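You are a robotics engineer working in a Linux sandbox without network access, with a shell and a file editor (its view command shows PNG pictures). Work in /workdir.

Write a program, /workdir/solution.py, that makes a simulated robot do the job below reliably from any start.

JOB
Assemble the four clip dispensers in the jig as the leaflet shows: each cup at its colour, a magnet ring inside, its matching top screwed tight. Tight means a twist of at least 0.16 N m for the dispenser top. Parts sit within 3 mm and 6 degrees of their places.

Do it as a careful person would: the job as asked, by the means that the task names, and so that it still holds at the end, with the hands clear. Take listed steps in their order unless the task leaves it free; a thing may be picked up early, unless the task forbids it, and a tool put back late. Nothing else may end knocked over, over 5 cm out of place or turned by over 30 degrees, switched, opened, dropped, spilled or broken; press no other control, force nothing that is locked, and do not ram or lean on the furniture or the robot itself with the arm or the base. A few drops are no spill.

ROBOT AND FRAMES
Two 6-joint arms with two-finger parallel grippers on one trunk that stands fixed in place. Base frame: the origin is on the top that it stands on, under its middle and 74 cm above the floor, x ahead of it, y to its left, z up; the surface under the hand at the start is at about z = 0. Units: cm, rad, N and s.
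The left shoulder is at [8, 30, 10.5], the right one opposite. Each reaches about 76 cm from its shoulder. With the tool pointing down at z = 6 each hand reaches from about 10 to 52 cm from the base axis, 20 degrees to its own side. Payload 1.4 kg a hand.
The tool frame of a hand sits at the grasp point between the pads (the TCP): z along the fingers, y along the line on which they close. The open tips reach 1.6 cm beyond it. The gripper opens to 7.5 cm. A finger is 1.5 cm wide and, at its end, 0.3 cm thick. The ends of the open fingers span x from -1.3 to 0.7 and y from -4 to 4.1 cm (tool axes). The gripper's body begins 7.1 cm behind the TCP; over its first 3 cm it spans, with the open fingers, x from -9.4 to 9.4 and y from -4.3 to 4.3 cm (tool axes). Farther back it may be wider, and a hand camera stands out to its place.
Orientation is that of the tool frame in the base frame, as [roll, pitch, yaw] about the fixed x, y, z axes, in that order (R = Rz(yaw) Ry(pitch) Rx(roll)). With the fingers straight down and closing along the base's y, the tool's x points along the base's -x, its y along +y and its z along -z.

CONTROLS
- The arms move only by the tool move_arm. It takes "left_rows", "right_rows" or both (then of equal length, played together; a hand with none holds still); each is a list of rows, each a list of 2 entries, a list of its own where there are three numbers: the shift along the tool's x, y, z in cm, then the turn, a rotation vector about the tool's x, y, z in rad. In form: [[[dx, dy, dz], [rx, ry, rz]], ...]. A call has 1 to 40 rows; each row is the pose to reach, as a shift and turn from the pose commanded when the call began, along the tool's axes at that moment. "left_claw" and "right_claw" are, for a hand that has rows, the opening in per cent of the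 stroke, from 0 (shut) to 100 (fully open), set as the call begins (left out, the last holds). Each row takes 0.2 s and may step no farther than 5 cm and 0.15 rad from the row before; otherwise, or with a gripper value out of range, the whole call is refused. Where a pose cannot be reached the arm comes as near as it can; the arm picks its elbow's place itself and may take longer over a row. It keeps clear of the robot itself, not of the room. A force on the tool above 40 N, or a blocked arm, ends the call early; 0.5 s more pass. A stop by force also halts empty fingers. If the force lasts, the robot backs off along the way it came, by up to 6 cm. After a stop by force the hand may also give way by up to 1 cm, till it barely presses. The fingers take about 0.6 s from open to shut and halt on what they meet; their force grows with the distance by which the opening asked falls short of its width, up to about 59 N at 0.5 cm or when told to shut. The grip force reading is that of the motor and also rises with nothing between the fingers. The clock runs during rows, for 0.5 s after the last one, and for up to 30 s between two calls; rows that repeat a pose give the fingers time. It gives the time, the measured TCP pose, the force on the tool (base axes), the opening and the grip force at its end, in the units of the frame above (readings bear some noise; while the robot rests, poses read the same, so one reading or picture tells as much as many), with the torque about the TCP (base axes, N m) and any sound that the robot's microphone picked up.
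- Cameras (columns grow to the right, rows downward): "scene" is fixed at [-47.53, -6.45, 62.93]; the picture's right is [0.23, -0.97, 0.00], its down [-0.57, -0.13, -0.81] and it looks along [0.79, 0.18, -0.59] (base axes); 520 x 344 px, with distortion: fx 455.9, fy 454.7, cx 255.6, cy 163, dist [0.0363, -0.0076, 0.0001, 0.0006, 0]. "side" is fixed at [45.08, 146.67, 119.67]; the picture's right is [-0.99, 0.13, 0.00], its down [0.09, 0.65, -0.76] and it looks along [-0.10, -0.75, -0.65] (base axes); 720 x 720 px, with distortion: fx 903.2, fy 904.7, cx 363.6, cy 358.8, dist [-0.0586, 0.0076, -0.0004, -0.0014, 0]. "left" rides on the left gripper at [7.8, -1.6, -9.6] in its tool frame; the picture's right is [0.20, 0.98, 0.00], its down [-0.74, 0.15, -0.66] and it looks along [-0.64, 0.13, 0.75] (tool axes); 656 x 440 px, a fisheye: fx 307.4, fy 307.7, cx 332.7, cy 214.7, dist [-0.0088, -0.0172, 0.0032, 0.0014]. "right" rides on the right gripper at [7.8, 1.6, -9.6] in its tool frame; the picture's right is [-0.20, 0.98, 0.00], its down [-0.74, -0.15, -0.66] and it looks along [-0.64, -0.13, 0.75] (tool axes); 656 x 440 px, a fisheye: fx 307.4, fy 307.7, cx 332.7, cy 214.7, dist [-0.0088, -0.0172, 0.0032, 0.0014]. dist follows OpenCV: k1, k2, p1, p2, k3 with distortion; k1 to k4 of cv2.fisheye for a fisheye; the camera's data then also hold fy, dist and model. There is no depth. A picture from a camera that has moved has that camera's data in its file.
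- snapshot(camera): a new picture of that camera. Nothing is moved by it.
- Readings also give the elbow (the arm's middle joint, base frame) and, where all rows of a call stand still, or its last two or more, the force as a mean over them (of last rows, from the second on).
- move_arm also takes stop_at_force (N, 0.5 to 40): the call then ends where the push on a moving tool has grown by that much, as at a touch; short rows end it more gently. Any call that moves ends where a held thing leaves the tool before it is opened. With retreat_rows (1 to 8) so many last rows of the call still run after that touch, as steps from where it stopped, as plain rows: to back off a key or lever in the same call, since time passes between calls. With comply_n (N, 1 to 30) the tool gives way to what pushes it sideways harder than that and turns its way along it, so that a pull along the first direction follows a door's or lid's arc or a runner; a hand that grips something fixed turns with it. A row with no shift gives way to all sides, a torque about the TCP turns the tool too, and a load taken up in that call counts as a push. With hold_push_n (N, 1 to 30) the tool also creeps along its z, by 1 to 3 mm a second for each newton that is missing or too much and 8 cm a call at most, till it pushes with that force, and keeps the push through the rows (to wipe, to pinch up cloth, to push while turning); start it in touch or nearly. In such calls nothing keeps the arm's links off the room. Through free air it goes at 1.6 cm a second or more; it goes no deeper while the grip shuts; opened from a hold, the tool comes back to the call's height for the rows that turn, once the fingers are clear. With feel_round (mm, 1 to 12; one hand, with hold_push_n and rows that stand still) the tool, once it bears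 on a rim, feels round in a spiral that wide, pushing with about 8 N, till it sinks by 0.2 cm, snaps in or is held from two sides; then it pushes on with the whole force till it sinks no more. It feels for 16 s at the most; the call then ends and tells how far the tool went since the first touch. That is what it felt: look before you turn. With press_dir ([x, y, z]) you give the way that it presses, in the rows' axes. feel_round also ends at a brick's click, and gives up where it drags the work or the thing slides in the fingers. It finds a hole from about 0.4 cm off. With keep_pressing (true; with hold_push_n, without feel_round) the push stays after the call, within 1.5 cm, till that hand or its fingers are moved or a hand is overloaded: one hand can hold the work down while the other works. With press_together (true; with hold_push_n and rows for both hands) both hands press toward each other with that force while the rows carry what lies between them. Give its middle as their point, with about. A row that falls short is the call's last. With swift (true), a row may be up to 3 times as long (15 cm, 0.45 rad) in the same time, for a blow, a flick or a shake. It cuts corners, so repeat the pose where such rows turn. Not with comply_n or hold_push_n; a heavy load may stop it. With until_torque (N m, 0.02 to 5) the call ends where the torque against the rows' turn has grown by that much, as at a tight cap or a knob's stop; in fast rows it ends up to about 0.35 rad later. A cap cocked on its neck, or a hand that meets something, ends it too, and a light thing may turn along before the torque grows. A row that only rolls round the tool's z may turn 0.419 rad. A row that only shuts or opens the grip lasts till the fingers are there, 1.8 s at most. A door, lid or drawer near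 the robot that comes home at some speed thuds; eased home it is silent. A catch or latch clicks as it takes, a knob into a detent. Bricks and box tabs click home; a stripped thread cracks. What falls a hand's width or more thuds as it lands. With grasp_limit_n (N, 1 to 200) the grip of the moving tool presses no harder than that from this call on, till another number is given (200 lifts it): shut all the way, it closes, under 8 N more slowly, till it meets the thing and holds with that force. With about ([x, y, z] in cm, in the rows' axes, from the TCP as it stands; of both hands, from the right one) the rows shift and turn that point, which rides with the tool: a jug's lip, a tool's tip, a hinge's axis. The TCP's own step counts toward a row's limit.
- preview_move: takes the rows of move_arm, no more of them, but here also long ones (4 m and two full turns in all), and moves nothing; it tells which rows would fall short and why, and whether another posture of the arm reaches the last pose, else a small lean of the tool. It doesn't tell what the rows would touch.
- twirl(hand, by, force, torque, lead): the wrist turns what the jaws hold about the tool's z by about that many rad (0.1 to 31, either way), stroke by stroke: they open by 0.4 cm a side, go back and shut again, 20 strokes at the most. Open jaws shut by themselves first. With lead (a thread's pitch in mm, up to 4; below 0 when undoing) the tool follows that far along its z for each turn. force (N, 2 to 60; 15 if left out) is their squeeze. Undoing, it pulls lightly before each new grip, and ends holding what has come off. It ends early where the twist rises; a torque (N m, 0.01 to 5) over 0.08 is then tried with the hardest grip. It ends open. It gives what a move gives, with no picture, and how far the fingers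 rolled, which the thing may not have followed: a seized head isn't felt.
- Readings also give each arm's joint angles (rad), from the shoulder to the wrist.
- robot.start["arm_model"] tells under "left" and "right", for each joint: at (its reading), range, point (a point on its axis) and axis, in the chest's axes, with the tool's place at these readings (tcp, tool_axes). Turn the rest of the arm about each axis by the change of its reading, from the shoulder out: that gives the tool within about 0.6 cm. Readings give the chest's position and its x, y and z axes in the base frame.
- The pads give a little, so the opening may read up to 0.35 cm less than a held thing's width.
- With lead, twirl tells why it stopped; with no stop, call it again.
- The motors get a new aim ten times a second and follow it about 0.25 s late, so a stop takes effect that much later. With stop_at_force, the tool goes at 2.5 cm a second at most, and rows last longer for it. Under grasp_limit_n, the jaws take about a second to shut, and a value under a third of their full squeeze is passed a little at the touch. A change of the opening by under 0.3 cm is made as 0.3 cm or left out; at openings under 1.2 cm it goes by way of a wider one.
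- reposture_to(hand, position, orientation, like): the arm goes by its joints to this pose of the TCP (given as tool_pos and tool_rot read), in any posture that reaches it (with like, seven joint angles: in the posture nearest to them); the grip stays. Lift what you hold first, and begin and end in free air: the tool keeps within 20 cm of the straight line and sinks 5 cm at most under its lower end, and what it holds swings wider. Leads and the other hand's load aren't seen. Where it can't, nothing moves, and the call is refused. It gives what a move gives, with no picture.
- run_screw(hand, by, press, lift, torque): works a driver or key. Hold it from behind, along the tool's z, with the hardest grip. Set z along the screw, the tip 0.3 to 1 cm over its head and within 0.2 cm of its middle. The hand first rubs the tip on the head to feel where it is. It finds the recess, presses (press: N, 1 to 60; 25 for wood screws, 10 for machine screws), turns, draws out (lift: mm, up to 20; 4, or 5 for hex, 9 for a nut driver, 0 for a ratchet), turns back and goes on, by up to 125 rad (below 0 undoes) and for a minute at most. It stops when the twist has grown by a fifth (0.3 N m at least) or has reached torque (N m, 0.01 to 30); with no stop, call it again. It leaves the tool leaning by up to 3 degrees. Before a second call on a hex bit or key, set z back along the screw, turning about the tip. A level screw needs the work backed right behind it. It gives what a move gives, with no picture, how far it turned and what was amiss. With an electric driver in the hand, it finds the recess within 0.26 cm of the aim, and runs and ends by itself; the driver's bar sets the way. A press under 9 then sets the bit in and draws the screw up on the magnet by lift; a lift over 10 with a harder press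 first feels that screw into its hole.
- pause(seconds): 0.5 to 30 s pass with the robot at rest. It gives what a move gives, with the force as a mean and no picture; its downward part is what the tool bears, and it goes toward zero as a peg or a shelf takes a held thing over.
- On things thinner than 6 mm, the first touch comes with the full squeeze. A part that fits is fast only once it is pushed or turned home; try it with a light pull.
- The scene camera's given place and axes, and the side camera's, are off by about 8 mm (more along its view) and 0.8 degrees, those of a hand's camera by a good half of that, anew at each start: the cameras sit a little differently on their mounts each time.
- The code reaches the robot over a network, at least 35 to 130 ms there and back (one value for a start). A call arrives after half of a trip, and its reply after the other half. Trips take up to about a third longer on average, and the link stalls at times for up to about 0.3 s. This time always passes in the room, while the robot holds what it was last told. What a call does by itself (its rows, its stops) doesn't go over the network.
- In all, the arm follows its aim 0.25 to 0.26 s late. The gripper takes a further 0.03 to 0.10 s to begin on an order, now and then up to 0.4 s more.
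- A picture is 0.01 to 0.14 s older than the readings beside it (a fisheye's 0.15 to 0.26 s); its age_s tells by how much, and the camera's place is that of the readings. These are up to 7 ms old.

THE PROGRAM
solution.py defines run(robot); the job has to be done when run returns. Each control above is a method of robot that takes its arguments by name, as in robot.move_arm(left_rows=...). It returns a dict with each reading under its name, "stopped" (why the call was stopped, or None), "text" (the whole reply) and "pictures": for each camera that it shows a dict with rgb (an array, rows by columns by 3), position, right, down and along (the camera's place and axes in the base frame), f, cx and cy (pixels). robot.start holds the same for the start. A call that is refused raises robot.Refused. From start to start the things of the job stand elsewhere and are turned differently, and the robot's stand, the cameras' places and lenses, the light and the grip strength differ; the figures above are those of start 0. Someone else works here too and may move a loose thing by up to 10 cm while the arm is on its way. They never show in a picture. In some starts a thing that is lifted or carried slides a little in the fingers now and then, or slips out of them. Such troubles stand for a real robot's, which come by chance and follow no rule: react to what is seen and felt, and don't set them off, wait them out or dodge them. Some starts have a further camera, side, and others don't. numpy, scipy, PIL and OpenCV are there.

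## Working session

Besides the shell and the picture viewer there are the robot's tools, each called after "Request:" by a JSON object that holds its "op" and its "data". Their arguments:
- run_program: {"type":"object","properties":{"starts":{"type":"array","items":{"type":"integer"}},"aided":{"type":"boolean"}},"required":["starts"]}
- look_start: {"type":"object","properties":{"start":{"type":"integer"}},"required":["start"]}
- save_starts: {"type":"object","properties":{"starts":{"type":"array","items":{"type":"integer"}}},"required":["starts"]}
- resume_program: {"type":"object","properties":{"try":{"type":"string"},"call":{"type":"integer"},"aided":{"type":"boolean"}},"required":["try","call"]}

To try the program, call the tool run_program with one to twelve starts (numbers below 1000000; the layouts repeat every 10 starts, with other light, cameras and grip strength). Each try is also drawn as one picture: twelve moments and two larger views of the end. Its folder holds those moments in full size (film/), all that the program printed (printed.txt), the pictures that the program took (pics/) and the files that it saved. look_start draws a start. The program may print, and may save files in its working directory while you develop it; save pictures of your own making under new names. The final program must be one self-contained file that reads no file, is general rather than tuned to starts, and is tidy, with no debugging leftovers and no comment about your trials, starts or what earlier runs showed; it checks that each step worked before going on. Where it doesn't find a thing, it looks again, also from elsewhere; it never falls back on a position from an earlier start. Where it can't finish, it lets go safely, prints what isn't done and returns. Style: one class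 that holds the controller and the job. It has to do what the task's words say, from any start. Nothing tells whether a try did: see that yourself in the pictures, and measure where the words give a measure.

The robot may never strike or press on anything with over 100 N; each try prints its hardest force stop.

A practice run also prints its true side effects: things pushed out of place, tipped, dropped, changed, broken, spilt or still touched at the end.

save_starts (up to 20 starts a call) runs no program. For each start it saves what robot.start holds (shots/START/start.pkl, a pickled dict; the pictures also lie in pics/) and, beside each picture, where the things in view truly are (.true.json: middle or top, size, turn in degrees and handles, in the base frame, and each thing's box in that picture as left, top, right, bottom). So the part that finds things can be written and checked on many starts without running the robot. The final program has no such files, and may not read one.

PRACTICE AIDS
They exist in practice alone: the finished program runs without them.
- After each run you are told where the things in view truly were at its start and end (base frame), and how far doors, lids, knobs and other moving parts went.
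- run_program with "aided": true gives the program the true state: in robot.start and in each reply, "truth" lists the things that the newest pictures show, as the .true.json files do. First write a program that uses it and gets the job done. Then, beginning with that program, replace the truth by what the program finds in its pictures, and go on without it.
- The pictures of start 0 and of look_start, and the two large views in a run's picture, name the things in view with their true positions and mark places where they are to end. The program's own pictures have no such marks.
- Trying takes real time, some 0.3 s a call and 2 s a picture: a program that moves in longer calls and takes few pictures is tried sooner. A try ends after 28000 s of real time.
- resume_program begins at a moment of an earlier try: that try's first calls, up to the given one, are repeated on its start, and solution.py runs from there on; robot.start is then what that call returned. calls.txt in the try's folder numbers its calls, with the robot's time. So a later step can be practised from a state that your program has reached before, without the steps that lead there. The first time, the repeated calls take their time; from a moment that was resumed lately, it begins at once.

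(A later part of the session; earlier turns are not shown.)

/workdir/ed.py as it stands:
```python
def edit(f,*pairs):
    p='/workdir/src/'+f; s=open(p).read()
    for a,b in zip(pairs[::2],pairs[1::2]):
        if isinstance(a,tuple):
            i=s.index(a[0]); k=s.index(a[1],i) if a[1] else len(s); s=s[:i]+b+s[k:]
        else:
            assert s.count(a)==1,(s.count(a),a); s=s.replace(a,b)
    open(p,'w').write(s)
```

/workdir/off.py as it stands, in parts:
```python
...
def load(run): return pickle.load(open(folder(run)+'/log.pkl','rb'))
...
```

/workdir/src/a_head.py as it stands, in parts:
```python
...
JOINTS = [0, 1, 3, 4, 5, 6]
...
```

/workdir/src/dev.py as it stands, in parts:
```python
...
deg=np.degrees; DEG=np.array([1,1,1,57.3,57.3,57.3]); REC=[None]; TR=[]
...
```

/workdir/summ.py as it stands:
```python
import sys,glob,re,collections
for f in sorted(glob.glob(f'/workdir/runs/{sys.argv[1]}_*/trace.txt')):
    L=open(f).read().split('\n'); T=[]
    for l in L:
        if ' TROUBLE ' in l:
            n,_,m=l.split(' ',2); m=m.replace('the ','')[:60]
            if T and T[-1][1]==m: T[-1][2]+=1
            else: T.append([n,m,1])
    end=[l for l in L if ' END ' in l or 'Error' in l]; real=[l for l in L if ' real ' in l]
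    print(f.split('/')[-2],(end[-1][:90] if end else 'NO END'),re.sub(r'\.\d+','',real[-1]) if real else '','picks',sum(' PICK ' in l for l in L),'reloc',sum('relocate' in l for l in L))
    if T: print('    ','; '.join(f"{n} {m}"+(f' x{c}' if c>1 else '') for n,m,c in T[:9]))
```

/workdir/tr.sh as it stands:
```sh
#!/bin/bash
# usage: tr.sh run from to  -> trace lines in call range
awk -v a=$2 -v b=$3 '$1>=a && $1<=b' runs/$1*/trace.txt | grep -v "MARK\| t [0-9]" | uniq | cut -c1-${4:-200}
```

Request:
{"op": "run_program", "data": {"starts": [0,2,3,4,6,7,8,9], "aided": true}}

```text
start 0: the program ran to its end; ended at 249 s after 120 calls; force stops 0; side effects: none; picture: runs/022_start0/film.png
truly, at the start (base frame, cm): dispenser cup middle [54.8, 43.9, 2.9], turned -146.0 degrees; magnet ring middle [33.9, 27.8, 0.5], turned -45.0 degrees; dispenser cup middle [57.8, 16.5, 2.9], turned -124.0 degrees; magnet ring middle [36.9, 21.8, 0.5], turned -67.0 degrees; dispenser cup middle [54.1, 28.0, 2.9], turned -101.0 degrees; magnet ring middle [32.5, 17.2, 0.5], turned -36.0 degrees; dispenser cup middle [51.4, 37.3, 2.9], turned -143.0 degrees; magnet ring middle [26.3, 11.0, 0.5], turned -23.0 degrees; dispenser top middle [9.4, -17.6, 1.0], turned -80.0 degrees; dispenser top middle [15.2, 11.4, 1.0], turned -75.0 degrees; dispenser top middle [13.4, -2.5, 1.0], turned -46.0 degrees; dispenser top middle [19.4, -7.2, 1.0], turned -23.0 degrees; leaflet middle [56.6, -8.8, 13.3], turned -136.0 degrees; postal box lid flap middle [55.8, 58.6, 0.2], turned to 0.0 degrees (shut 90.0, open 0.0); postal box left lid wing middle [69.4, 56.9, 0.2], turned to 0.0 degrees (shut 90.0, open 0.0); postal box lid middle [61.9, 64.7, 0.2], turned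 to 0.0 degrees (shut 90.0, open 0.0)
truly, at the end (base frame, cm): dispenser cup middle [46.3, 19.4, 3.8], turned 135.0 degrees; magnet ring middle [33.9, 27.8, 0.5], turned -45.0 degrees; dispenser cup middle [52.2, 32.4, 2.9], turned -175.0 degrees; magnet ring middle [36.9, 21.8, 0.5], turned -67.0 degrees; dispenser cup middle [33.6, 6.7, 3.8], turned -135.0 degrees; magnet ring middle [32.5, 17.2, 0.5], turned -36.0 degrees; dispenser cup middle [27.3, 0.4, 3.8], turned 134.0 degrees; magnet ring middle [26.3, 11.0, 0.5], turned -23.0 degrees; dispenser top middle [9.4, -17.6, 1.0], turned -80.0 degrees; dispenser top middle [15.2, 11.4, 1.0], turned -75.0 degrees; dispenser top middle [13.4, -2.5, 1.0], turned -46.0 degrees; dispenser top middle [19.4, -7.2, 1.0], turned -23.0 degrees; postal box lid flap middle [55.8, 58.6, 0.2], turned to 0.0 degrees (shut 90.0, open 0.0); postal box left lid wing middle [69.4, 56.9, 0.2], turned to 0.0 degrees (shut 90.0, open 0.0); postal box lid middle [61.9, 64.7, 0.2], turned to 0.0 degrees (shut 90.0, open 0.0); postal box right lid wing middle [54.1, 72.2, 0.2], turned to 0.0 degrees (shut 90.0, open 0.0)
truly, parts that move: postal box lid flap turns from 90 (shut) to 0 (open) degrees: 0 at the start, 0 to 0 on the way, 0 at the end; postal box left lid wing turns from 90 (shut) to 0 (open) degrees: 0 at the start, 0 to 0 on the way, 0 at the end; postal box lid turns from 90 (shut) to 0 (open) degrees: 0 at the start, 0 to 0 on the way, 0 at the end; postal box right lid wing turns from 90 (shut) to 0 (open) degrees: 0 at the start, 0 to 0 on the way, 0 at the end
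 line 1688, in mark
    s.states[s.n]=pickle.dumps({k:v for k,v in vars(job).items() if k!='robot'}); trace('MARK')
                  ~~~~~~~~~~~~^^^^^^^^^^^^^^^^^^^^^^^^^^^^^^^^^^^^^^^^^^^^^^^^^^
_pickle.PicklingError: Can't pickle <class '<run_path>.Trouble'>: import of module '<run_path>' failed

start 2: the program ran to its end; ended at 93 s after 46 calls; force stops 0; side effects: none; picture: runs/022_start2/film.png
truly, at the start (base frame, cm): dispenser cup middle [54.5, 43.5, 2.9], turned -119.0 degrees; magnet ring middle [41.6, 29.3, 0.5], turned -16.0 degrees; dispenser cup middle [54.3, 27.9, 2.9], turned -153.0 degrees; magnet ring middle [33.7, 20.4, 0.5], turned -46.0 degrees; dispenser cup middle [64.4, 27.0, 2.9], turned -149.0 degrees; magnet ring middle [26.2, 16.5, 0.5], turned -32.0 degrees; dispenser cup middle [34.4, 32.7, 2.9], turned -138.0 degrees; magnet ring middle [18.9, 6.9, 0.5], turned -69.0 degrees; dispenser top middle [24.9, -21.7, 1.0], turned -33.0 degrees; dispenser top middle [9.9, 8.8, 1.0], turned -72.0 degrees; dispenser top middle [18.3, -14.1, 1.0], turned -64.0 degrees; dispenser top middle [14.6, -2.7, 1.0], turned -42.0 degrees; leaflet middle [52.7, -0.2, 13.3], turned -128.0 degrees; postal box lid flap middle [55.8, 58.6, 0.2], turned to 0.0 degrees (shut 90.0, open 0.0); postal box lid middle [61.9, 64.7, 0.2], turned to 0.0 degrees (shut 90.0, open 0.0)
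truly, at the end (base frame, cm): dispenser cup middle [54.5, 43.5, 2.9], turned -119.0 degrees; magnet ring middle [41.6, 29.3, 0.5], turned -16.0 degrees; dispenser cup middle [54.3, 27.9, 2.9], turned -153.0 degrees; magnet ring middle [33.7, 20.4, 0.5], turned -46.0 degrees; dispenser cup middle [64.4, 27.0, 2.9], turned -149.0 degrees; magnet ring middle [26.2, 16.5, 0.5], turned -32.0 degrees; dispenser cup middle [27.2, 0.4, 3.8], turned 135.0 degrees; magnet ring middle [18.9, 6.9, 0.5], turned -69.0 degrees; dispenser top middle [24.9, -21.7, 1.0], turned -33.0 degrees; dispenser top middle [9.9, 8.8, 1.0], turned -72.0 degrees; dispenser top middle [18.3, -14.1, 1.0], turned -64.0 degrees; dispenser top middle [14.6, -2.7, 1.0], turned -42.0 degrees; leaflet middle [52.7, -0.2, 13.3], turned -128.0 degrees; postal box lid flap middle [55.8, 58.6, 0.2], turned to 0.0 degrees (shut 90.0, open 0.0); postal box left lid wing middle [69.4, 56.9, 0.2], turned to 0.0 degrees (shut 90.0, open 0.0); postal box lid middle [61.9, 64.7, 0.2], turned to 0.0 degrees (shut 90.0, open 0.0)
truly, parts that move: postal box lid flap turns from 90 (shut) to 0 (open) degrees: 0 at the start, 0 to 0 on the way, 0 at the end; postal box lid turns from 90 (shut) to 0 (open) degrees: 0 at the start, 0 to 0 on the way, 0 at the end; postal box left lid wing turns from 90 (shut) to 0 (open) degrees: 0 at the start, 0 to 0 on the way, 0 at the end; postal box right lid wing turns from 90 (shut) to 0 (open) degrees: 0 at the start, 0 to 0 on the way, 0 at the end
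 line 1688, in mark
    s.states[s.n]=pickle.dumps({k:v for k,v in vars(job).items() if k!='robot'}); trace('MARK')
                  ~~~~~~~~~~~~^^^^^^^^^^^^^^^^^^^^^^^^^^^^^^^^^^^^^^^^^^^^^^^^^^
_pickle.PicklingError: Can't pickle <class '<run_path>.Trouble'>: import of module '<run_path>' failed

start 3: the program ran to its end; ended at 139 s after 69 calls; force stops 0; side effects: none; picture: runs/022_start3/film.png
truly, at the start (base frame, cm): dispenser cup middle [57.1, 43.9, 2.9], turned -147.0 degrees; magnet ring middle [23.4, 24.2, 0.5], turned -9.0 degrees; dispenser cup middle [55.1, 29.5, 2.9], turned -155.0 degrees; magnet ring middle [32.1, 20.1, 0.5], turned -46.0 degrees; dispenser cup middle [70.8, 22.8, 2.9], turned -121.0 degrees; magnet ring middle [35.5, 24.3, 0.5], turned -55.0 degrees; dispenser cup middle [37.9, 40.1, 2.9], turned -98.0 degrees; magnet ring middle [17.9, 2.3, 0.5], turned -52.0 degrees; dispenser top middle [26.5, -18.8, 1.0], turned -8.0 degrees; dispenser top middle [6.6, 9.3, 1.0], turned -64.0 degrees; dispenser top middle [17.0, -12.4, 1.0], turned -70.0 degrees; dispenser top middle [9.7, -17.1, 1.0], turned -54.0 degrees; leaflet middle [53.7, -2.9, 13.3], turned -154.0 degrees; postal box lid flap middle [55.8, 58.6, 0.2], turned to 0.0 degrees (shut 90.0, open 0.0); postal box left lid wing middle [69.4, 56.9, 0.2], turned to 0.0 degrees (shut 90.0, open 0.0); postal box lid middle [61.9, 64.7, 0.2], turned to 0.0 degrees (shut 90.0, open 0.0)
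truly, at the end (base frame, cm): dispenser cup middle [57.1, 43.9, 2.9], turned -147.0 degrees; magnet ring middle [23.4, 24.2, 0.5], turned -9.0 degrees; dispenser cup middle [31.7, 23.5, 2.9], turned 163.0 degrees; magnet ring middle [31.8, 19.2, 0.5], turned -44.0 degrees; dispenser cup middle [70.8, 22.8, 2.9], turned -121.0 degrees; magnet ring middle [36.0, 23.1, 0.5], turned -44.0 degrees; dispenser cup middle [27.3, 0.4, 3.8], turned -135.0 degrees; magnet ring middle [17.9, 2.3, 0.5], turned -52.0 degrees; dispenser top middle [26.5, -18.8, 1.0], turned -8.0 degrees; dispenser top middle [6.6, 9.3, 1.0], turned -64.0 degrees; dispenser top middle [17.0, -12.4, 1.0], turned -70.0 degrees; dispenser top middle [9.7, -17.1, 1.0], turned -54.0 degrees; leaflet middle [53.3, -2.2, 13.3], turned -156.0 degrees; postal box lid flap middle [55.8, 58.6, 0.2], turned to 0.0 degrees (shut 90.0, open 0.0); green lead middle [-17.1, -33.6, 0.2]
truly, parts that move: postal box lid flap turns from 90 (shut) to 0 (open) degrees: 0 at the start, 0 to 0 on the way, 0 at the end; postal box left lid wing turns from 90 (shut) to 0 (open) degrees: 0 at the start, 0 to 0 on the way, 0 at the end; postal box lid turns from 90 (shut) to 0 (open) degrees: 0 at the start, 0 to 0 on the way, 0 at the end; postal box right lid wing turns from 90 (shut) to 0 (open) degrees: 0 at the start, 0 to 0 on the way, 0 at the end
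 line 1688, in mark
    s.states[s.n]=pickle.dumps({k:v for k,v in vars(job).items() if k!='robot'}); trace('MARK')
                  ~~~~~~~~~~~~^^^^^^^^^^^^^^^^^^^^^^^^^^^^^^^^^^^^^^^^^^^^^^^^^^
_pickle.PicklingError: Can't pickle <class '<run_path>.Trouble'>: import of module '<run_path>' failed

start 4: the program ran to its end; ended at 203 s after 101 calls; force stops 0; side effects: none; picture: runs/022_start4/film.png
truly, at the start (base frame, cm): dispenser cup middle [46.1, 43.6, 2.9], turned -113.0 degrees; magnet ring middle [42.2, 30.4, 0.5], turned -35.0 degrees; dispenser cup middle [58.7, 19.9, 2.9], turned -152.0 degrees; magnet ring middle [35.9, 26.2, 0.5], turned -16.0 degrees; dispenser cup middle [53.9, 27.7, 2.9], turned -130.0 degrees; magnet ring middle [30.2, 18.5, 0.5], turned -31.0 degrees; dispenser cup middle [48.9, 33.8, 2.9], turned -117.0 degrees; magnet ring middle [23.7, 10.2, 0.5], turned -13.0 degrees; dispenser top middle [16.8, -21.4, 1.0], turned -32.0 degrees; dispenser top middle [10.5, 1.9, 1.0], turned -56.0 degrees; dispenser top middle [33.0, -10.8, 1.0], turned -53.0 degrees; dispenser top middle [17.1, -2.5, 1.0], turned -77.0 degrees; leaflet middle [63.8, 1.6, 13.3], turned -137.0 degrees; postal box lid flap middle [55.8, 58.6, 0.2], turned to 0.0 degrees (shut 90.0, open 0.0); postal box left lid wing middle [69.4, 56.9, 0.2], turned to 0.0 degrees (shut 90.0, open 0.0); postal box lid middle [61.9, 64.7, 0.2], turned to 0.0 degrees (shut 90.0, open 0.0)
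truly, at the end (base frame, cm): dispenser cup middle [46.3, 19.4, 3.8], turned -136.0 degrees; magnet ring middle [42.2, 30.4, 0.5], turned -35.0 degrees; dispenser cup middle [63.5, 27.3, 2.9], turned -152.0 degrees; magnet ring middle [35.9, 26.2, 0.5], turned -16.0 degrees; dispenser cup middle [33.7, 6.7, 3.8], turned -135.0 degrees; magnet ring middle [30.2, 18.5, 0.5], turned -31.0 degrees; dispenser cup middle [27.3, 0.3, 3.8], turned -135.0 degrees; magnet ring middle [23.7, 10.2, 0.5], turned -13.0 degrees; dispenser top middle [16.8, -21.4, 1.0], turned -32.0 degrees; dispenser top middle [10.5, 1.9, 1.0], turned -56.0 degrees; dispenser top middle [33.0, -10.8, 1.0], turned -53.0 degrees; dispenser top middle [17.1, -2.5, 1.0], turned -77.0 degrees; leaflet middle [63.8, 1.6, 13.3], turned -137.0 degrees; postal box lid flap middle [55.8, 58.6, 0.2], turned to 0.0 degrees (shut 90.0, open 0.0); postal box left lid wing middle [69.4, 56.9, 0.2], turned to 0.0 degrees (shut 90.0, open 0.0); green lead middle [-17.1, -33.6, 0.2]
truly, parts that move: postal box lid flap turns from 90 (shut) to 0 (open) degrees: 0 at the start, 0 to 0 on the way, 0 at the end; postal box left lid wing turns from 90 (shut) to 0 (open) degrees: 0 at the start, 0 to 0 on the way, 0 at the end; postal box lid turns from 90 (shut) to 0 (open) degrees: 0 at the start, 0 to 0 on the way, 0 at the end; postal box right lid wing turns from 90 (shut) to 0 (open) degrees: 0 at the start, 0 to 0 on the way, 0 at the end
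 line 1688, in mark
    s.states[s.n]=pickle.dumps({k:v for k,v in vars(job).items() if k!='robot'}); trace('MARK')
                  ~~~~~~~~~~~~^^^^^^^^^^^^^^^^^^^^^^^^^^^^^^^^^^^^^^^^^^^^^^^^^^
_pickle.PicklingError: Can't pickle <class '<run_path>.Trouble'>: import of module '<run_path>' failed

start 6: the program ran to its end; ended at 951 s after 459 calls; force stops 0; side effects: none; picture: runs/022_start6/film.png
truly, at the start (base frame, cm): dispenser cup middle [57.5, 40.1, 2.9], turned -176.0 degrees; magnet ring middle [38.2, 25.1, 0.5], turned -13.0 degrees; dispenser cup middle [54.8, 28.1, 2.9], turned -170.0 degrees; magnet ring middle [31.1, 16.9, 0.5], turned -45.0 degrees; dispenser cup middle [65.3, 32.5, 2.9], turned -132.0 degrees; magnet ring middle [29.0, 22.8, 0.5], turned -59.0 degrees; dispenser cup middle [39.3, 35.0, 2.9], turned -117.0 degrees; magnet ring middle [20.3, 8.3, 0.5], turned -11.0 degrees; dispenser top middle [20.4, -25.8, 1.0], turned -77.0 degrees; dispenser top middle [15.6, 2.4, 1.0], turned -13.0 degrees; dispenser top middle [29.2, -9.0, 1.0], turned -60.0 degrees; dispenser top middle [6.5, 9.5, 1.0], turned -34.0 degrees; leaflet middle [60.9, 2.2, 13.3], turned -149.0 degrees; postal box lid flap middle [55.8, 58.6, 0.2], turned to 0.0 degrees (shut 90.0, open 0.0); postal box left lid wing middle [69.4, 56.9, 0.2], turned to 0.0 degrees (shut 90.0, open 0.0); postal box lid middle [61.9, 64.7, 0.2], turned to 0.0 degrees (shut 90.0, open 0.0)
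truly, at the end (base frame, cm): dispenser cup middle [46.3, 19.4, 3.8], turned 134.0 degrees; magnet ring middle [27.2, 0.4, 6.8], turned -53.0 degrees; dispenser cup middle [40.0, 13.1, 3.8], turned 134.0 degrees; magnet ring middle [33.6, 6.7, 6.8], turned -63.0 degrees; dispenser cup middle [33.6, 6.7, 3.8], turned 134.0 degrees; magnet ring middle [39.9, 13.1, 6.8], turned -93.0 degrees; dispenser cup middle [27.2, 0.3, 3.8], turned -136.0 degrees; magnet ring middle [46.4, 19.5, 6.8], turned -1.0 degrees; dispenser top middle [46.3, 19.4, 6.7], turned -35.0 degrees; dispenser top middle [40.0, 13.1, 6.7], turned -59.0 degrees; dispenser top middle [33.6, 6.7, 6.7], turned -112.0 degrees; dispenser top middle [27.2, 0.3, 6.7], turned -108.0 degrees; postal box lid flap middle [55.8, 58.6, 0.2], turned to 0.0 degrees (shut 90.0, open 0.0); green lead middle [-17.1, -33.6, 0.2]
truly, parts that move: postal box lid flap turns from 90 (shut) to 0 (open) degrees: 0 at the start, 0 to 0 on the way, 0 at the end; postal box left lid wing turns from 90 (shut) to 0 (open) degrees: 0 at the start, 0 to 0 on the way, 0 at the end; postal box lid turns from 90 (shut) to 0 (open) degrees: 0 at the start, 0 to 0 on the way, 0 at the end; postal box right lid wing turns from 90 (shut) to 0 (open) degrees: 0 at the start, 0 to 0 on the way, 0 at the end; postal box left back ear turns from 90 (shut) to 0 (open) degrees: 0 at the start, 0 to 0 on the way, 0 at the end
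All four dispensers are assembled.

start 7: the program ran to its end; ended at 738 s after 384 calls; force stops 0; side effects: none; picture: runs/022_start7/film.png
truly, at the start (base frame, cm): dispenser cup middle [41.1, 41.1, 2.9], turned 179.0 degrees; magnet ring middle [34.4, 26.5, 0.5], turned -51.0 degrees; dispenser cup middle [54.1, 27.1, 2.9], turned -164.0 degrees; magnet ring middle [34.9, 19.6, 0.5], turned -54.0 degrees; dispenser cup middle [65.4, 34.3, 2.9], turned -99.0 degrees; magnet ring middle [26.9, 15.3, 0.5], turned -23.0 degrees; dispenser cup middle [45.5, 32.7, 2.9], turned -166.0 degrees; magnet ring middle [17.7, 19.3, 0.5], turned -64.0 degrees; dispenser top middle [15.8, -17.8, 1.0], turned -21.0 degrees; dispenser top middle [13.3, 2.8, 1.0], turned -16.0 degrees; dispenser top middle [30.2, -8.8, 1.0], turned -62.0 degrees; dispenser top middle [9.1, -10.3, 1.0], turned -41.0 degrees; leaflet middle [55.9, -5.7, 13.3], turned -140.0 degrees; postal box lid flap middle [55.8, 58.6, 0.2], turned to 0.0 degrees (shut 90.0, open 0.0); postal box left lid wing middle [69.4, 56.9, 0.2], turned to 0.0 degrees (shut 90.0, open 0.0); postal box lid middle [61.9, 64.7, 0.2], turned to 0.0 degrees (shut 90.0, open 0.0)
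truly, at the end (base frame, cm): dispenser cup middle [46.3, 19.5, 3.8], turned 135.0 degrees; magnet ring middle [33.6, 6.7, 6.8], turned -92.0 degrees; dispenser cup middle [40.0, 13.1, 3.8], turned 134.0 degrees; magnet ring middle [46.2, 19.5, 6.8], turned -80.0 degrees; dispenser cup middle [33.6, 6.7, 3.8], turned -136.0 degrees; magnet ring middle [39.9, 13.1, 6.8], turned -38.0 degrees; dispenser cup middle [27.2, 0.3, 3.8], turned 135.0 degrees; magnet ring middle [27.2, 0.4, 6.8], turned -32.0 degrees; dispenser top middle [19.7, -12.7, 1.0], turned -24.0 degrees; dispenser top middle [40.0, 13.1, 6.7], turned -52.0 degrees; dispenser top middle [33.6, 6.7, 6.7], turned -116.0 degrees; dispenser top middle [27.2, 0.3, 6.7], turned -51.0 degrees; leaflet middle [55.9, -5.7, 13.3], turned -140.0 degrees; postal box lid flap middle [55.8, 58.6, 0.2], turned to 0.0 degrees (shut 90.0, open 0.0)
truly, parts that move: postal box lid flap turns from 90 (shut) to 0 (open) degrees: 0 at the start, 0 to 0 on the way, 0 at the end; postal box left lid wing turns from 90 (shut) to 0 (open) degrees: 0 at the start, 0 to 0 on the way, 0 at the end; postal box lid turns from 90 (shut) to 0 (open) degrees: 0 at the start, 0 to 0 on the way, 0 at the end; postal box right lid wing turns from 90 (shut) to 0 (open) degrees: 0 at the start, 0 to 0 on the way, 0 at the end; postal box left back ear turns from 90 (shut) to 0 (open) degrees: 0 at the start, 0 to 0 on the way, 0 at the end
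 line 1688, in mark
    s.states[s.n]=pickle.dumps({k:v for k,v in vars(job).items() if k!='robot'}); trace('MARK')
                  ~~~~~~~~~~~~^^^^^^^^^^^^^^^^^^^^^^^^^^^^^^^^^^^^^^^^^^^^^^^^^^
_pickle.PicklingError: Can't pickle <class '<run_path>.Trouble'>: import of module '<run_path>' failed

start 8: the program ran to its end; ended at 198 s after 103 calls; force stops 0; side effects: none; picture: runs/022_start8/film.png
truly, at the start (base frame, cm): dispenser cup middle [47.6, 46.6, 2.9], turned -141.0 degrees; magnet ring middle [43.5, 28.1, 0.5], turned -46.0 degrees; dispenser cup middle [56.9, 27.4, 2.9], turned -166.0 degrees; magnet ring middle [30.9, 16.5, 0.5], turned -40.0 degrees; dispenser cup middle [65.1, 36.9, 2.9], turned -159.0 degrees; magnet ring middle [25.9, 12.8, 0.5], turned -56.0 degrees; dispenser cup middle [41.4, 34.9, 2.9], turned -106.0 degrees; magnet ring middle [17.9, 14.1, 0.5], turned -14.0 degrees; dispenser top middle [10.1, -17.7, 1.0], turned -55.0 degrees; dispenser top middle [7.5, 9.6, 1.0], turned -40.0 degrees; dispenser top middle [16.7, 0.8, 1.0], turned -25.0 degrees; dispenser top middle [7.8, -6.8, 1.0], turned -42.0 degrees; postal box lid flap middle [55.8, 58.6, 0.2], turned to 0.0 degrees (shut 90.0, open 0.0); leaflet middle [56.1, -3.6, 13.3], turned -122.0 degrees; postal box lid middle [61.9, 64.7, 0.2], turned to 0.0 degrees (shut 90.0, open 0.0)
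truly, at the end (base frame, cm): dispenser cup middle [46.3, 19.4, 3.8], turned 135.0 degrees; magnet ring middle [43.5, 28.1, 0.5], turned -46.0 degrees; dispenser cup middle [40.0, 13.1, 3.8], turned 134.0 degrees; magnet ring middle [30.9, 16.5, 0.5], turned -40.0 degrees; dispenser cup middle [65.1, 36.9, 2.9], turned -159.0 degrees; magnet ring middle [25.9, 12.8, 0.5], turned -56.0 degrees; dispenser cup middle [27.3, 0.4, 3.8], turned -135.0 degrees; magnet ring middle [17.9, 14.1, 0.5], turned -14.0 degrees; dispenser top middle [10.1, -17.7, 1.0], turned -55.0 degrees; dispenser top middle [7.5, 9.6, 1.0], turned -40.0 degrees; dispenser top middle [16.7, 0.8, 1.0], turned -25.0 degrees; dispenser top middle [7.8, -6.8, 1.0], turned -42.0 degrees; postal box left lid wing middle [69.4, 56.9, 0.2], turned to 0.0 degrees (shut 90.0, open 0.0); postal box lid flap middle [55.8, 58.6, 0.2], turned to 0.0 degrees (shut 90.0, open 0.0); postal box lid middle [61.9, 64.7, 0.2], turned to 0.0 degrees (shut 90.0, open 0.0); postal box left back ear middle [76.7, 62.8, 0.2], turned to 0.0 degrees (shut 90.0, open 0.0)
truly, parts that move: postal box lid flap turns from 90 (shut) to 0 (open) degrees: 0 at the start, 0 to 0 on the way, 0 at the end; postal box lid turns from 90 (shut) to 0 (open) degrees: 0 at the start, 0 to 0 on the way, 0 at the end; postal box left lid wing turns from 90 (shut) to 0 (open) degrees: 0 at the start, 0 to 0 on the way, 0 at the end; postal box right lid wing turns from 90 (shut) to 0 (open) degrees: 0 at the start, 0 to 0 on the way, 0 at the end; postal box left back ear turns from 90 (shut) to 0 (open) degrees: 0 at the start, 0 to 0 on the way, 0 at the end
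 line 1688, in mark
    s.states[s.n]=pickle.dumps({k:v for k,v in vars(job).items() if k!='robot'}); trace('MARK')
                  ~~~~~~~~~~~~^^^^^^^^^^^^^^^^^^^^^^^^^^^^^^^^^^^^^^^^^^^^^^^^^^
_pickle.PicklingError: Can't pickle <class '<run_path>.Trouble'>: import of module '<run_path>' failed

start 9: the program ran to its end; ended at 743 s after 376 calls; force stops 0; side effects: none; picture: runs/022_start9/film.png
truly, at the start (base frame, cm): dispenser cup middle [42.6, 40.8, 2.9], turned 178.0 degrees; magnet ring middle [41.4, 24.5, 0.5], turned -24.0 degrees; dispenser cup middle [56.3, 24.0, 2.9], turned -120.0 degrees; magnet ring middle [24.5, 21.6, 0.5], turned -34.0 degrees; dispenser cup middle [62.8, 36.4, 2.9], turned -150.0 degrees; magnet ring middle [24.0, 13.7, 0.5], turned -68.0 degrees; dispenser cup middle [49.2, 32.0, 2.9], turned -144.0 degrees; magnet ring middle [19.4, 6.6, 0.5], turned -66.0 degrees; dispenser top middle [17.8, -22.4, 1.0], turned -25.0 degrees; dispenser top middle [13.9, 15.5, 1.0], turned -38.0 degrees; dispenser top middle [22.0, -8.5, 1.0], turned -52.0 degrees; dispenser top middle [10.6, -6.3, 1.0], turned -47.0 degrees; leaflet middle [52.7, -0.5, 13.3], turned -136.0 degrees; postal box lid flap middle [55.8, 58.6, 0.2], turned to 0.0 degrees (shut 90.0, open 0.0); postal box left lid wing middle [69.4, 56.9, 0.2], turned to 0.0 degrees (shut 90.0, open 0.0); postal box lid middle [61.9, 64.7, 0.2], turned to 0.0 degrees (shut 90.0, open 0.0)
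truly, at the end (base frame, cm): dispenser cup middle [46.3, 19.4, 3.8], turned 135.0 degrees; magnet ring middle [27.2, 0.4, 6.8], turned -32.0 degrees; dispenser cup middle [40.0, 13.1, 3.8], turned -136.0 degrees; magnet ring middle [46.4, 19.5, 6.8], turned -52.0 degrees; dispenser cup middle [35.5, 8.6, 4.3], turned 135.0 degrees; magnet ring middle [40.0, 13.1, 6.8], turned -76.0 degrees; dispenser cup middle [27.2, 0.3, 3.8], turned 134.0 degrees; magnet ring middle [37.6, 10.7, 4.4], turned -46.0 degrees; dispenser top middle [17.8, -22.4, 1.0], turned -25.0 degrees; dispenser top middle [40.0, 13.1, 6.7], turned -122.0 degrees; dispenser top middle [37.5, 10.6, 4.4], turned -47.0 degrees; dispenser top middle [27.2, 0.3, 6.7], turned -69.0 degrees; leaflet middle [52.7, -0.5, 13.3], turned -136.0 degrees; green lead middle [-17.1, -33.6, 0.2]
truly, parts that move: postal box lid flap turns from 90 (shut) to 0 (open) degrees: 0 at the start, 0 to 0 on the way, 0 at the end; postal box left lid wing turns from 90 (shut) to 0 (open) degrees: 0 at the start, 0 to 0 on the way, 0 at the end; postal box lid turns from 90 (shut) to 0 (open) degrees: 0 at the start, 0 to 0 on the way, 0 at the end; postal box right lid wing turns from 90 (shut) to 0 (open) degrees: 0 at the start, 0 to 0 on the way, 0 at the end; postal box left back ear turns from 90 (shut) to 0 (open) degrees: 0 at the start, 0 to 0 on the way, 0 at the end
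 line 1688, in mark
    s.states[s.n]=pickle.dumps({k:v for k,v in vars(job).items() if k!='robot'}); trace('MARK')
                  ~~~~~~~~~~~~^^^^^^^^^^^^^^^^^^^^^^^^^^^^^^^^^^^^^^^^^^^^^^^^^^
_pickle.PicklingError: Can't pickle <class '<run_path>.Trouble'>: import of module '<run_path>' failed
```

```bash
cd /workdir && python3 summ.py 022
```

```text
022_start0 _pickle.PicklingError: Can't pickle <class '<run_path>.Trouble'>: import of module '<run_p 120 real 388 cpu 19 sim 248 picks 6 reloc 1
     117 cup is no longer where it was
022_start2 _pickle.PicklingError: Can't pickle <class '<run_path>.Trouble'>: import of module '<run_p 46 real 154 cpu 11 sim 92 picks 2 reloc 1
     43 something is in way of cup
022_start3 _pickle.PicklingError: Can't pickle <class '<run_path>.Trouble'>: import of module '<run_p 69 real 188 cpu 14 sim 139 picks 3 reloc 1
     66 left arm was stopped: stopped in row 24 (left hand): held th
022_start4 _pickle.PicklingError: Can't pickle <class '<run_path>.Trouble'>: import of module '<run_p 101 real 289 cpu 17 sim 203 picks 5 reloc 1
     98 cup is no longer where it was
022_start6 459 END [] 459 real 1552 cpu 50 sim 951 picks 16 reloc 8
022_start7 _pickle.PicklingError: Can't pickle <class '<run_path>.Trouble'>: import of module '<run_p 384 real 1173 cpu 44 sim 737 picks 14 reloc 5
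     379 right arm was stopped: stopped in row 13 (right hand): held 
022_start8 _pickle.PicklingError: Can't pickle <class '<run_path>.Trouble'>: import of module '<run_p 103 real 285 cpu 16 sim 198 picks 5 reloc 1
     100 something is in way of cup
022_start9 _pickle.PicklingError: Can't pickle <class '<run_path>.Trouble'>: import of module '<run_p 376 real 1279 cpu 42 sim 742 picks 13 reloc 5
     371 left arm was stopped: stopped in row 4 (left hand): held thi
```

```bash
cd /workdir && python3 -c "
from ed import edit
edit('c_job.py','self.trouble = trouble','self.trouble = str(trouble)')"; ./tr.sh 022_start9 352 376 230 | grep -v "held \[\|TRUTH"; echo; ./tr.sh 022_start3 9 22 160| grep -v " new"; ./tr.sh 022_start3 64 69 250
```

```text
353  stroke 209.70 turned 219.58 True T [-0.01, 0.12, 0.04] [0.7, -1.1, 2.7] 4.52 true-est [ 0.06 -0.07  0.25] tilt 0
358 relocate 32 0.39 [ 0.    0.02 -0.04 -0.01  0.01  0.  ] [64, 77, 103, 125, 133, 179, 179, 180]
358   look 32/0.39 ty40/1.00 tb50/0.96 tg57/0.85 [-0.09 -0.03 -0.09  0.22 -0.   -0.15]
358  regrip 57/0.85 [-0.03 -0.    5.  ] [-0.02  0.03 -0.02 -0.2   0.22  0.04] true-est [ 0.08 -0.02  0.1 ] tilt 0
359  closed 4.48 35.10
361  stroke 206.26 turned 425.08 True T [0.02, 0.07, 0.06] [2.3, -1.1, 2.4] 4.48 true-est [ 0.08 -0.02  0.27] tilt 0
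366 relocate 32 0.40 [ 0.01  0.01 -0.02 -0.06  0.06 -0.01] [61, 98, 129, 130, 152, 175, 175, 176]
366   look 33/0.40 ty40/1.00 tb48/0.96 tg57/0.85 [ 0.04  0.01  0.01 -0.    0.03  0.14]
366  regrip 57/0.85 [-0.   -0.    4.78] [ 0.07 -0.11 -0.08 -0.09  0.08 -0.29] true-est [ 0.05 -0.02  0.02] tilt 0
367  closed 4.56 35.50
370 STOP stopped in row 4 (left hand): the held thing left the tool; the commanded pose is now the measured one | t: 736.8 left_tool_pos: [34.03, 3.89, 8.27] left_tool_rot: [3.058, 0.227, 1.424] left_wrist_force: [0.3, -2.7, 0.9] 
371 TROUBLE the left arm was stopped: stopped in row 4 (left hand): the held thing left the tool; the commanded pose is now the measured one
376   look 62/0.90 ty46/0.98 tb42/1.00 [ 0.17  0.14  0.23  0.53 -0.69  0.42]
376 Traceback (most recent call last):
376 real 1279.43 cpu 42.52 sim 742.70

10 jig [37.28 10.34] 45.30 [267, 235, 265, 49] board [49.52  6.59] -154.64 38.16
10 travel left [28. 36. 16.] 10 short -6.49 zmax 15.86
11 travel right [ 24. -24.  15.] 31 short 0.65 zmax 19.30
13 travel right [ 15. -12.  16.] 14 short -1.41 zmax 16.00
15 travel right [20. -2. 16.] 13 short -8.25 zmax 16.03
17 mount [ 7.6   1.76 -9.21]
17 relocate 101 0.99 [ 1.3  -0.8  -0.24 -2.89  0.35  2.54] [68, 69, 69, 76, 119, 151, 151, 154]
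17    TRUTH 
17 PICK left cup yellow [37.28 39.44] yaw -6.71 tilt 6.88 room 3.05 cost 0.21
17 travel right [ 25. -36.  15.] 34 short -2.99 zmax 22.92
18 travel left [36.39 39.54  8.63] 8 short -0.30 zmax 15.58
20   look 138/0.98 cy81/0.94 rb49/0.94 rb50/0.96 [ 0.22  0.54  0.01 -0.38 -0.36 -0.02]
22   look 112/0.98 cy82/0.95 rb48/0.94 [ 0.16  0.12 -0.01 -0.12  0.13 -0.01]
22  line_up 0 miss [ 0.07 -0.08 -0.01  0.13 -0.47  0.05] h 0.87 rest tilt 0.49 [ 0.    1.55  0.   -0.1  -0.29  0.08]
64   load 68 0.89 [ 0.02  0.04  0.01 -0.2  -0.29 -0.48] 1
64   look 77/1.00  [-0.04  0.05  0.14  0.36 -0.03  0.07]
64      held [0.09 0.04 3.78] true-est [ 0.16  0.06 -0.16] tilt 0
64    TRUTH c[46.9,34.2,4.2]/0 c[27.3,0.4,3.8]/0
64 OVER cup blue 0.00
64 travel left [40.17 13.76  7.77] 39 short -0.06 zmax 7.56
65 STOP stopped in row 24 (left hand): the held thing left the tool; the commanded pose is now the measured one | t: 136.5 left_tool_pos: [31.75, 23.5, 7.0] left_tool_rot: [3.126, 0.072, 2.674] left_wrist_force: [-0.2, -0.1, -2.0] left_ft_torque: [0.
66 TROUBLE the left arm was stopped: stopped in row 24 (left hand): the held thing left the tool; the commanded pose is now the measured one
69   look 204/1.00 rb40/0.78 [-0.29 -0.35 -0.1   0.18  0.09 -0.21]
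69   new cup blue [32.07 23.91] 72.98 82 0.94 []
69 Traceback (most recent call last):
69 real 188.13 cpu 14.03 sim 139.00
```

View /workdir/runs/022_start9/film.png

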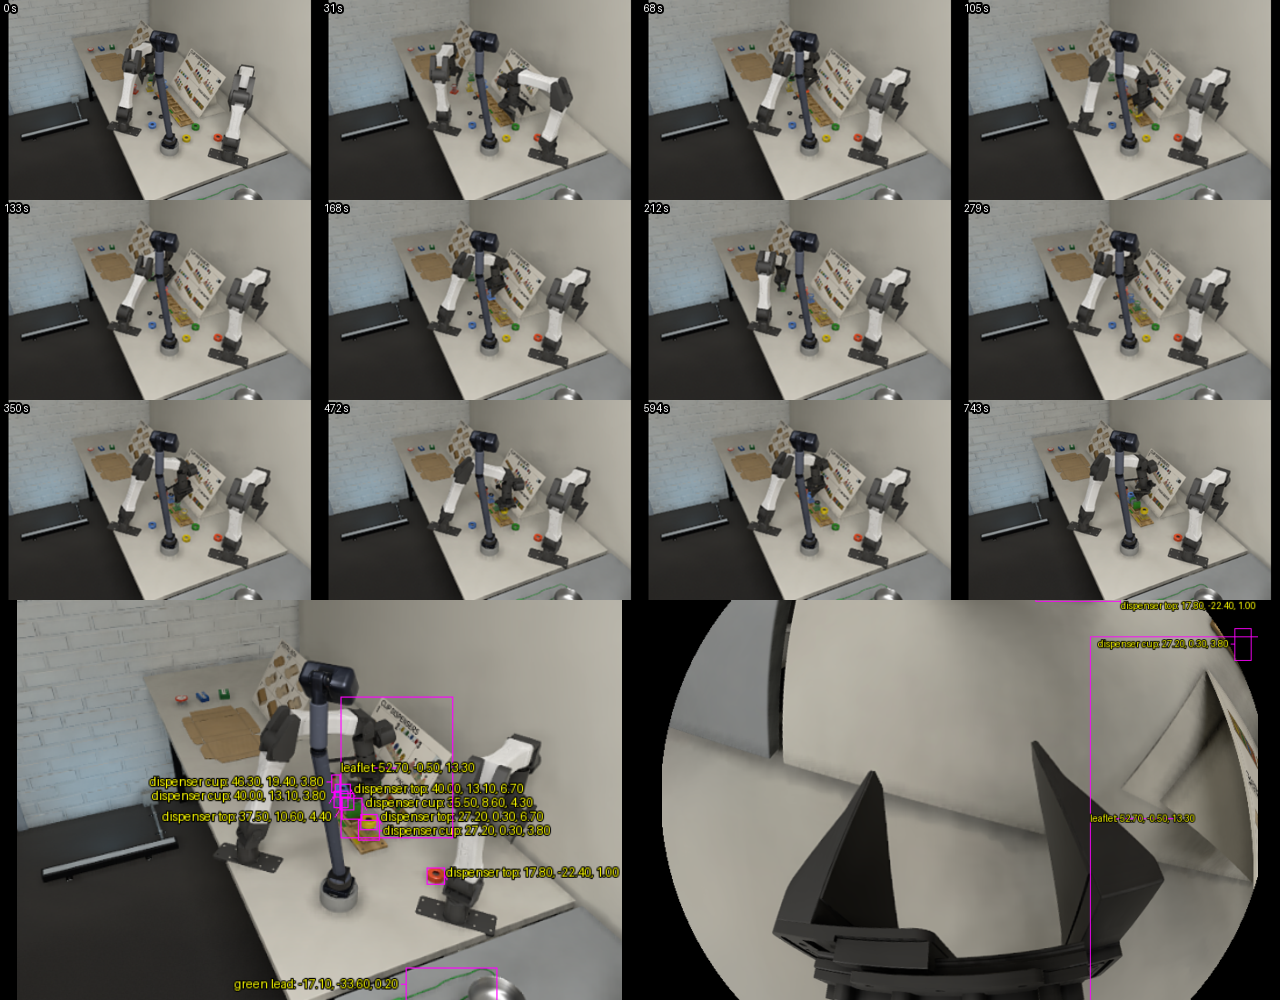

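```bash
cd /workdir && python3 - <<'E'
from off import *
log=load('022_start9')
for i in range(366,373):
    n,kw,r=log[i]
    if n=='snapshot': continue
    rows=kw.get('left_rows')
    print(i,n,{k:v for k,v in kw.items() if k!='left_rows' and k!='like'},len(rows or []),np.array(rows[-1]).ravel() if rows else '')
    print('   ',r['t'],r['left_tool_pos'],r['left_tool_rot'],deg(np.array(r['left_joint angles'])[JOINTS]).round(1),r['left_gripper_width'],r['left_wrist_force'],r['left_ft_torque'],r['stopped'],r.get('sound'))
print(log[368][2]['text'][:900])
print(np.array(log[368][1]['left_rows']).reshape(-1,6)[:12])
E
./tr.sh 022_start9 367 371 150; grep -c "stroke" runs/022_start9/trace.txt; grep "stroke\|tighten\|STOP" runs/022_start9/trace.txt | cut -c1-130 | head -14
```

```text
367 move_arm {'grasp_limit_n': 40, 'left_claw': 0.0} 1 [-0. -0.  0.  0.  0. -0.]
    716.4 [33.45, 5.86, 8.03] [-3.098, 0.145, -2.07] [38.5 18.3 92.4 68.2 98.6 99.6] 4.56 [0.3, -0.6, 0.4] [0.04, 0.03, 0.01] None None
368 move_arm {'until_torque': 0.15} 40 [ 0.35 -0.52  1.08  0.17 -0.    1.22]
    725.2 [33.64, 5.98, 7.8] [-3.124, 0.173, 3.105] [39.2 20.9 89.5 61.  95.1 36.6] 4.56 [-2.3, 1.5, 2.5] [0.07, 0.05, 0.96] None None
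369 move_arm {'until_torque': 0.15} 40 [ 0.64  0.82 -0.97  0.18  0.01  1.38]
    734.6 [33.82, 4.87, 7.94] [3.086, 0.197, 1.639] [ 44.2  20.5  89.8  59.2  84.9 -41.1] 4.4 [1.2, -5.2, 2.1] [0.02, 0.03, 0.53] None None
370 move_arm {'until_torque': 0.15} 29 [-0.28  0.14 -0.13  0.11 -0.    0.94]
    736.8 [34.03, 3.89, 8.27] [3.058, 0.227, 1.424] [ 44.9  19.8  90.1  58.5  82.5 -52.2] 0.24 [0.3, -2.7, 0.9] [0.19, 0.0, 0.02] stopped in row 4 (left hand): the held thing left the tool; the commanded pose is now the measured one None
371 reposture_to {'hand': 'left', 'position': [34.006469679271504, 3.910865211300532, 8.231777103894878], 'orientation': [3.059605106068561, 0.22563978918047156, 1.4240990828100233]} 0 
    737.6 [33.93, 3.82, 8.26] [3.061, 0.23, 1.423] [ 44.9  19.8  90.1  58.5  82.2 -52.2] 0.0 [-0.6, 0.1, -0.3] [0.0, -0.02, 0.01] None None
372 reposture_to {'hand': 'left', 'position': [33.94752650471332, 3.850006389792803, 8.225726397176466], 'orientation': [3.062596554888786, 0.2295774542646163, 1.4237732562490515]} 0 
    738.4 [33.88, 3.77, 8.28] [3.061, 0.23, 1.421] [ 45.   19.8  90.1  58.5  82.2 -52.2] 0.0 [0.3, 0.0, -0.4] [0.01, 0.01, -0.05] None None
t: 725.2
left_tool_pos: [33.64, 5.98, 7.8]
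left_tool_rot: [-3.124, 0.173, 3.105]
left_wrist_force: [-2.3, 1.5, 2.5]
left_ft_torque: [0.07, 0.05, 0.96]
left_gripper_width: 4.56
left_gripper_force: 35.5
left_joint angles: [0.684, 0.365, 0.0, 1.562, 1.065, 1.66, 0.639]
left_elbow: [14.8, 22.8, 35.19]
right_tool_pos: [24.37, -35.41, 15.25]
right_tool_rot: [3.132, -0.058, 2.916]
right_wrist_force: [-0.1, 1.4, -0.1]
right_ft_torque: [0.0, -0.02, -0.01]
right_gripper_width: 7.52
right_gripper_force: 0.1
right_joint angles: [-0.281, -0.084, 0.0, 1.808, 1.475, 1.564, -0.056]
right_elbow: [5.8, -29.91, 36.79]
left joints allow a turn about the tool's z of: [2.618, -1.571]
chest position: [0.01, 0.02, 10.5]
chest axes: [[1.0, 0.0, 0.0], [0.0, 1.0, 0.0], [0.0, 0.0, 1.0]]
[[ 0.22  0.28  1.88 -0.02 -0.   -0.  ]
 [ 0.22  0.28  1.88 -0.02 -0.   -0.  ]
 [ 0.22  0.28  1.88 -0.02 -0.   -0.  ]
 [ 0.22  0.28  1.88 -0.02 -0.   -0.  ]
 [ 0.22  0.28  1.88 -0.02 -0.   -0.  ]
 [ 0.25 -0.71  0.98  0.02  0.    0.04]
 [-0.16 -0.78  1.07  0.03 -0.01  0.07]
 [-0.17 -0.77  1.08  0.03 -0.01  0.1 ]
 [-0.18 -0.77  1.09  0.04 -0.01  0.14]
 [-0.19 -0.76  1.1   0.04 -0.01  0.17]
 [-0.2  -0.75  1.11  0.04 -0.01  0.21]
 [-0.21 -0.74  1.12  0.05 -0.01  0.24]]
367  closed 4.56 35.50
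370 STOP stopped in row 4 (left hand): the held thing left the tool; the commanded pose is now the measured one | t: 736.8 left_tool_pos: [34.03, 3.89
371 TROUBLE the left arm was stopped: stopped in row 4 (left hand): the held thing left the tool; the commanded pose is now the measured one
9
253  stroke 151.26 turned 151.01 True T [0.09, 0.17, 0.02] [1.2, -2.2, 4.5] 4.52 true-est [ 0.04 -0.11  0.27] tilt 1
261  stroke 206.26 turned 357.52 True T [0.08, 0.05, 0.04] [1.8, -2.3, 2.8] 4.48 true-est [-0.    0.07  0.3 ] tilt 0
268 STOP stopped in row 40 (left hand): the torque grew by the amount asked; the commanded pose is now the measured one | t: 499.7
269  stroke 206.26 turned 463.11 False T [0.05, 0.03, 0.04] [-0.5, -0.4, 0.3] 4.52 true-est [0.02 0.07 0.1 ] tilt 0
270  tighten 4.01 0.62 [0.03, -0.03, 0.43] None
292  stroke 123.76 turned 123.65 True T [0.02, 0.18, 0.07] [1.4, -1.1, 4.2] 4.52 true-est [0.05 0.01 0.14] tilt 0
300  stroke 206.26 turned 329.77 True T [-0.03, -0.04, 0.05] [2.3, -0.9, 2.2] 4.52 true-est [0.1  0.   0.27] tilt 0
308 STOP stopped in row 5 (left hand): the torque grew by the amount asked; the commanded pose is now the measured one | t: 595.1 
309  stroke 206.26 turned 461.68 False T [0.08, -0.04, -0.02] [-0.4, -0.8, -0.3] 4.60 true-est [0.11 0.05 0.2 ] tilt 0
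310  tighten 4.01 0.70 [0.02, -0.01, 0.4] None
311  tighten 5.16 1.57 [0.08, -0.02, 0.45] None
336 STOP stopped in row 7 (left hand): the torque grew by the amount asked; the commanded pose is now the measured one | t: 641.6 
337  stroke 134.07 turned 10.03 False T [0.09, 0.02, 0.03] [0.1, -0.5, 1.6] 4.48 true-est [ 0.15 -0.02  0.01] tilt 1
338  tighten 4.01 2.87 [0.07, -0.04, 0.03] None
```

```bash
cd /workdir && python3 - <<'E'
from off import *
for f in sorted(glob.glob('runs/018*')+glob.glob('runs/019_start[15489]')+glob.glob('runs/022_start[679]')):
    log=pickle.load(open(f+'/log.pkl','rb'))
    for i,(n,kw,r) in enumerate(log):
        if 'until_torque' in kw and (r['stopped'] or abs(r['left_ft_torque'][2])>0.15):
            R=np.array(kw['left_rows'])[:,1]
            print(f[5:8]+f[-1],i,len(R),(R[0]*100).round(1),(R[1]*100).round(1)[2],'T0',log[i-1][2].get('left_ft_torque'),(r['stopped'] or 'NONE')[11:17],r['left_ft_torque'][2])
E
```

```text
0180 78 40 [-1.3 -0.5  1.1] 2.4 T0 [0.02, 0.0, -0.02] row 29 -0.03
0182 92 40 [-1.4 -0.4  0.9] 2.1 T0 [0.01, -0.05, 0.04] row 31 -0.02
0184 84 40 [-0.2 -0.   1.1] 2.3 T0 [0.03, -0.01, 0.02] row 26 -0.1
0186 93 40 [-2.1 -0.3  0.9] 2.1 T0 [0.0, -0.03, 0.01] row 29 -0.07
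0191 239 38 [ 0.4 -0.   3.5] 7.0 T0 [-0.01, -0.12, 0.0] row 5  0.02
0191 281 40 [-1.5 -0.3  2.2] 4.4 T0 [0.0, -0.03, -0.03] row 38 0.05
0191 325 40 [-1.7 -0.6  1.5] 3.2 T0 [0.01, -0.04, -0.03]  0.2
0191 326 40 [ 0.4 -0.   3.5] 7.0 T0 [0.02, 0.06, 0.2] row 4  0.08
0191 390 34 [ 0.4 -0.1  3.5] 7.0 T0 [0.03, -0.12, 0.05] row 8  -0.01
0194 260 40 [-1.7 -0.6  2.5] 4.9 T0 [0.01, 0.03, 0.01] row 40 0.05
0194 300 40 [ 0.4 -0.   3.5] 7.0 T0 [0.08, 0.01, 0.14] row 4  -0.03
0195 278 39 [ 0.4 -0.   3.5] 7.0 T0 [0.08, -0.04, 0.06] row 5  0.0
0195 322 40 [-1.5 -0.6  1.8] 4.1 T0 [0.01, -0.04, -0.02] row 40 0.14
0195 372 40 [-2.  -0.4  1.7] 3.7 T0 [0.03, 0.03, 0.0]  0.16
0195 373 40 [ 0.4 -0.   3.5] 6.9 T0 [0.13, -0.04, 0.16] row 4  0.08
0195 429 40 [-1.9 -0.4  2.6] 4.3 T0 [0.02, 0.0, -0.01] row 31 0.0
0195 445 40 [-2.4 -0.7  0.1] 0.1 T0 [-0.02, -0.03, -0.01]  0.77
0195 446 40 [ 0.4 -0.   3.5] 7.0 T0 [0.05, 0.1, 0.77] row 4  0.1
0198 264 40 [-1.2 -0.7  1.7] 3.8 T0 [0.01, -0.05, 0.03]  0.2
0198 265 40 [0.4 0.  3.5] 7.2 T0 [0.18, -0.02, 0.2] row 4  0.06
0198 305 40 [ 0.4 -0.   3.5] 6.9 T0 [0.07, 0.04, 0.01] row 5  -0.01
0198 331 37 [ 6.9 -4.1  0.8] 2.2 T0 None row 4  -0.02
0198 363 40 [-1.2 -0.8  3.4] 6.4 T0 [0.0, -0.03, 0.02] row 23 -0.02
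0199 254 40 [-1.3 -0.3  2.3] 4.6 T0 [-0.02, -0.02, 0.0] row 40 0.0
0199 293 40 [ 0.4 -0.   3.5] 6.9 T0 [0.06, 0.02, 0.01] row 5  0.02
0199 320 33 [ 4.9 -5.7  0.7] 2.3 T0 None row 5  -0.07
0199 352 40 [-2.1 -0.6  2.4] 5.3 T0 [0.03, 0.0, 0.01] row 22 0.01
0226 266 39 [ 0.4 -0.   3.5] 7.0 T0 [0.01, -0.14, 0.05] row 5  -0.03
0226 282 40 [-2.4 -0.4  1. ] 1.0 T0 [0.01, -0.01, 0.03] row 12 0.03
0226 321 40 [-2.  -0.5  1.9] 3.8 T0 [0.04, 0.0, 0.0]  0.21
0226 322 40 [ 0.4 -0.   3.5] 7.0 T0 [0.03, -0.02, 0.21] row 7  -0.01
0226 353 35 [ 5.6 -4.1  0.6] 2.4 T0 None row 7  -0.08
0226 385 40 [-1.9 -0.4  0.7] 1.5 T0 [-0.03, -0.01, -0.03]  0.83
0226 386 40 [ 0.4 -0.   3.5] 7.0 T0 [0.14, 0.08, 0.83] row 14 0.1
0226 449 36 [ 0.4 -0.   3.5] 7.0 T0 [0.0, 0.03, 0.07] row 7  -0.03
0227 271 40 [-1.6 -0.5  1.6] 3.6 T0 [0.0, -0.03, -0.01]  0.29
0227 272 40 [0.4 0.  3.5] 7.0 T0 [0.07, -0.06, 0.29] row 4  -0.05
0227 316 40 [1.2 2.  3.4] 6.9 T0 [0.1, 0.01, 0.14] row 4  0.0
0227 360 40 [-2.  -0.6  1.6] 3.8 T0 [-0.03, 0.04, 0.04] row 40 0.05
0229 268 40 [-1.6 -0.4  1.8] 4.2 T0 [0.03, 0.02, 0.0] row 40 -0.04
0229 308 40 [ 0.4 -0.   3.5] 6.9 T0 [0.09, 0.03, 0.09] row 5  -0.06
0229 336 33 [ 5.5 -5.8  0.9] 2.4 T0 None row 7  -0.03
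0229 368 40 [-1.6 -0.5 -0. ] -0.0 T0 [0.04, 0.03, 0.01]  0.96
0229 369 40 [ 0.4 -0.   3.5] 6.9 T0 [0.07, 0.05, 0.96]  0.53
0229 370 29 [ 0.4 -0.   3.5] 6.9 T0 [0.02, 0.03, 0.53] row 4  0.02
```

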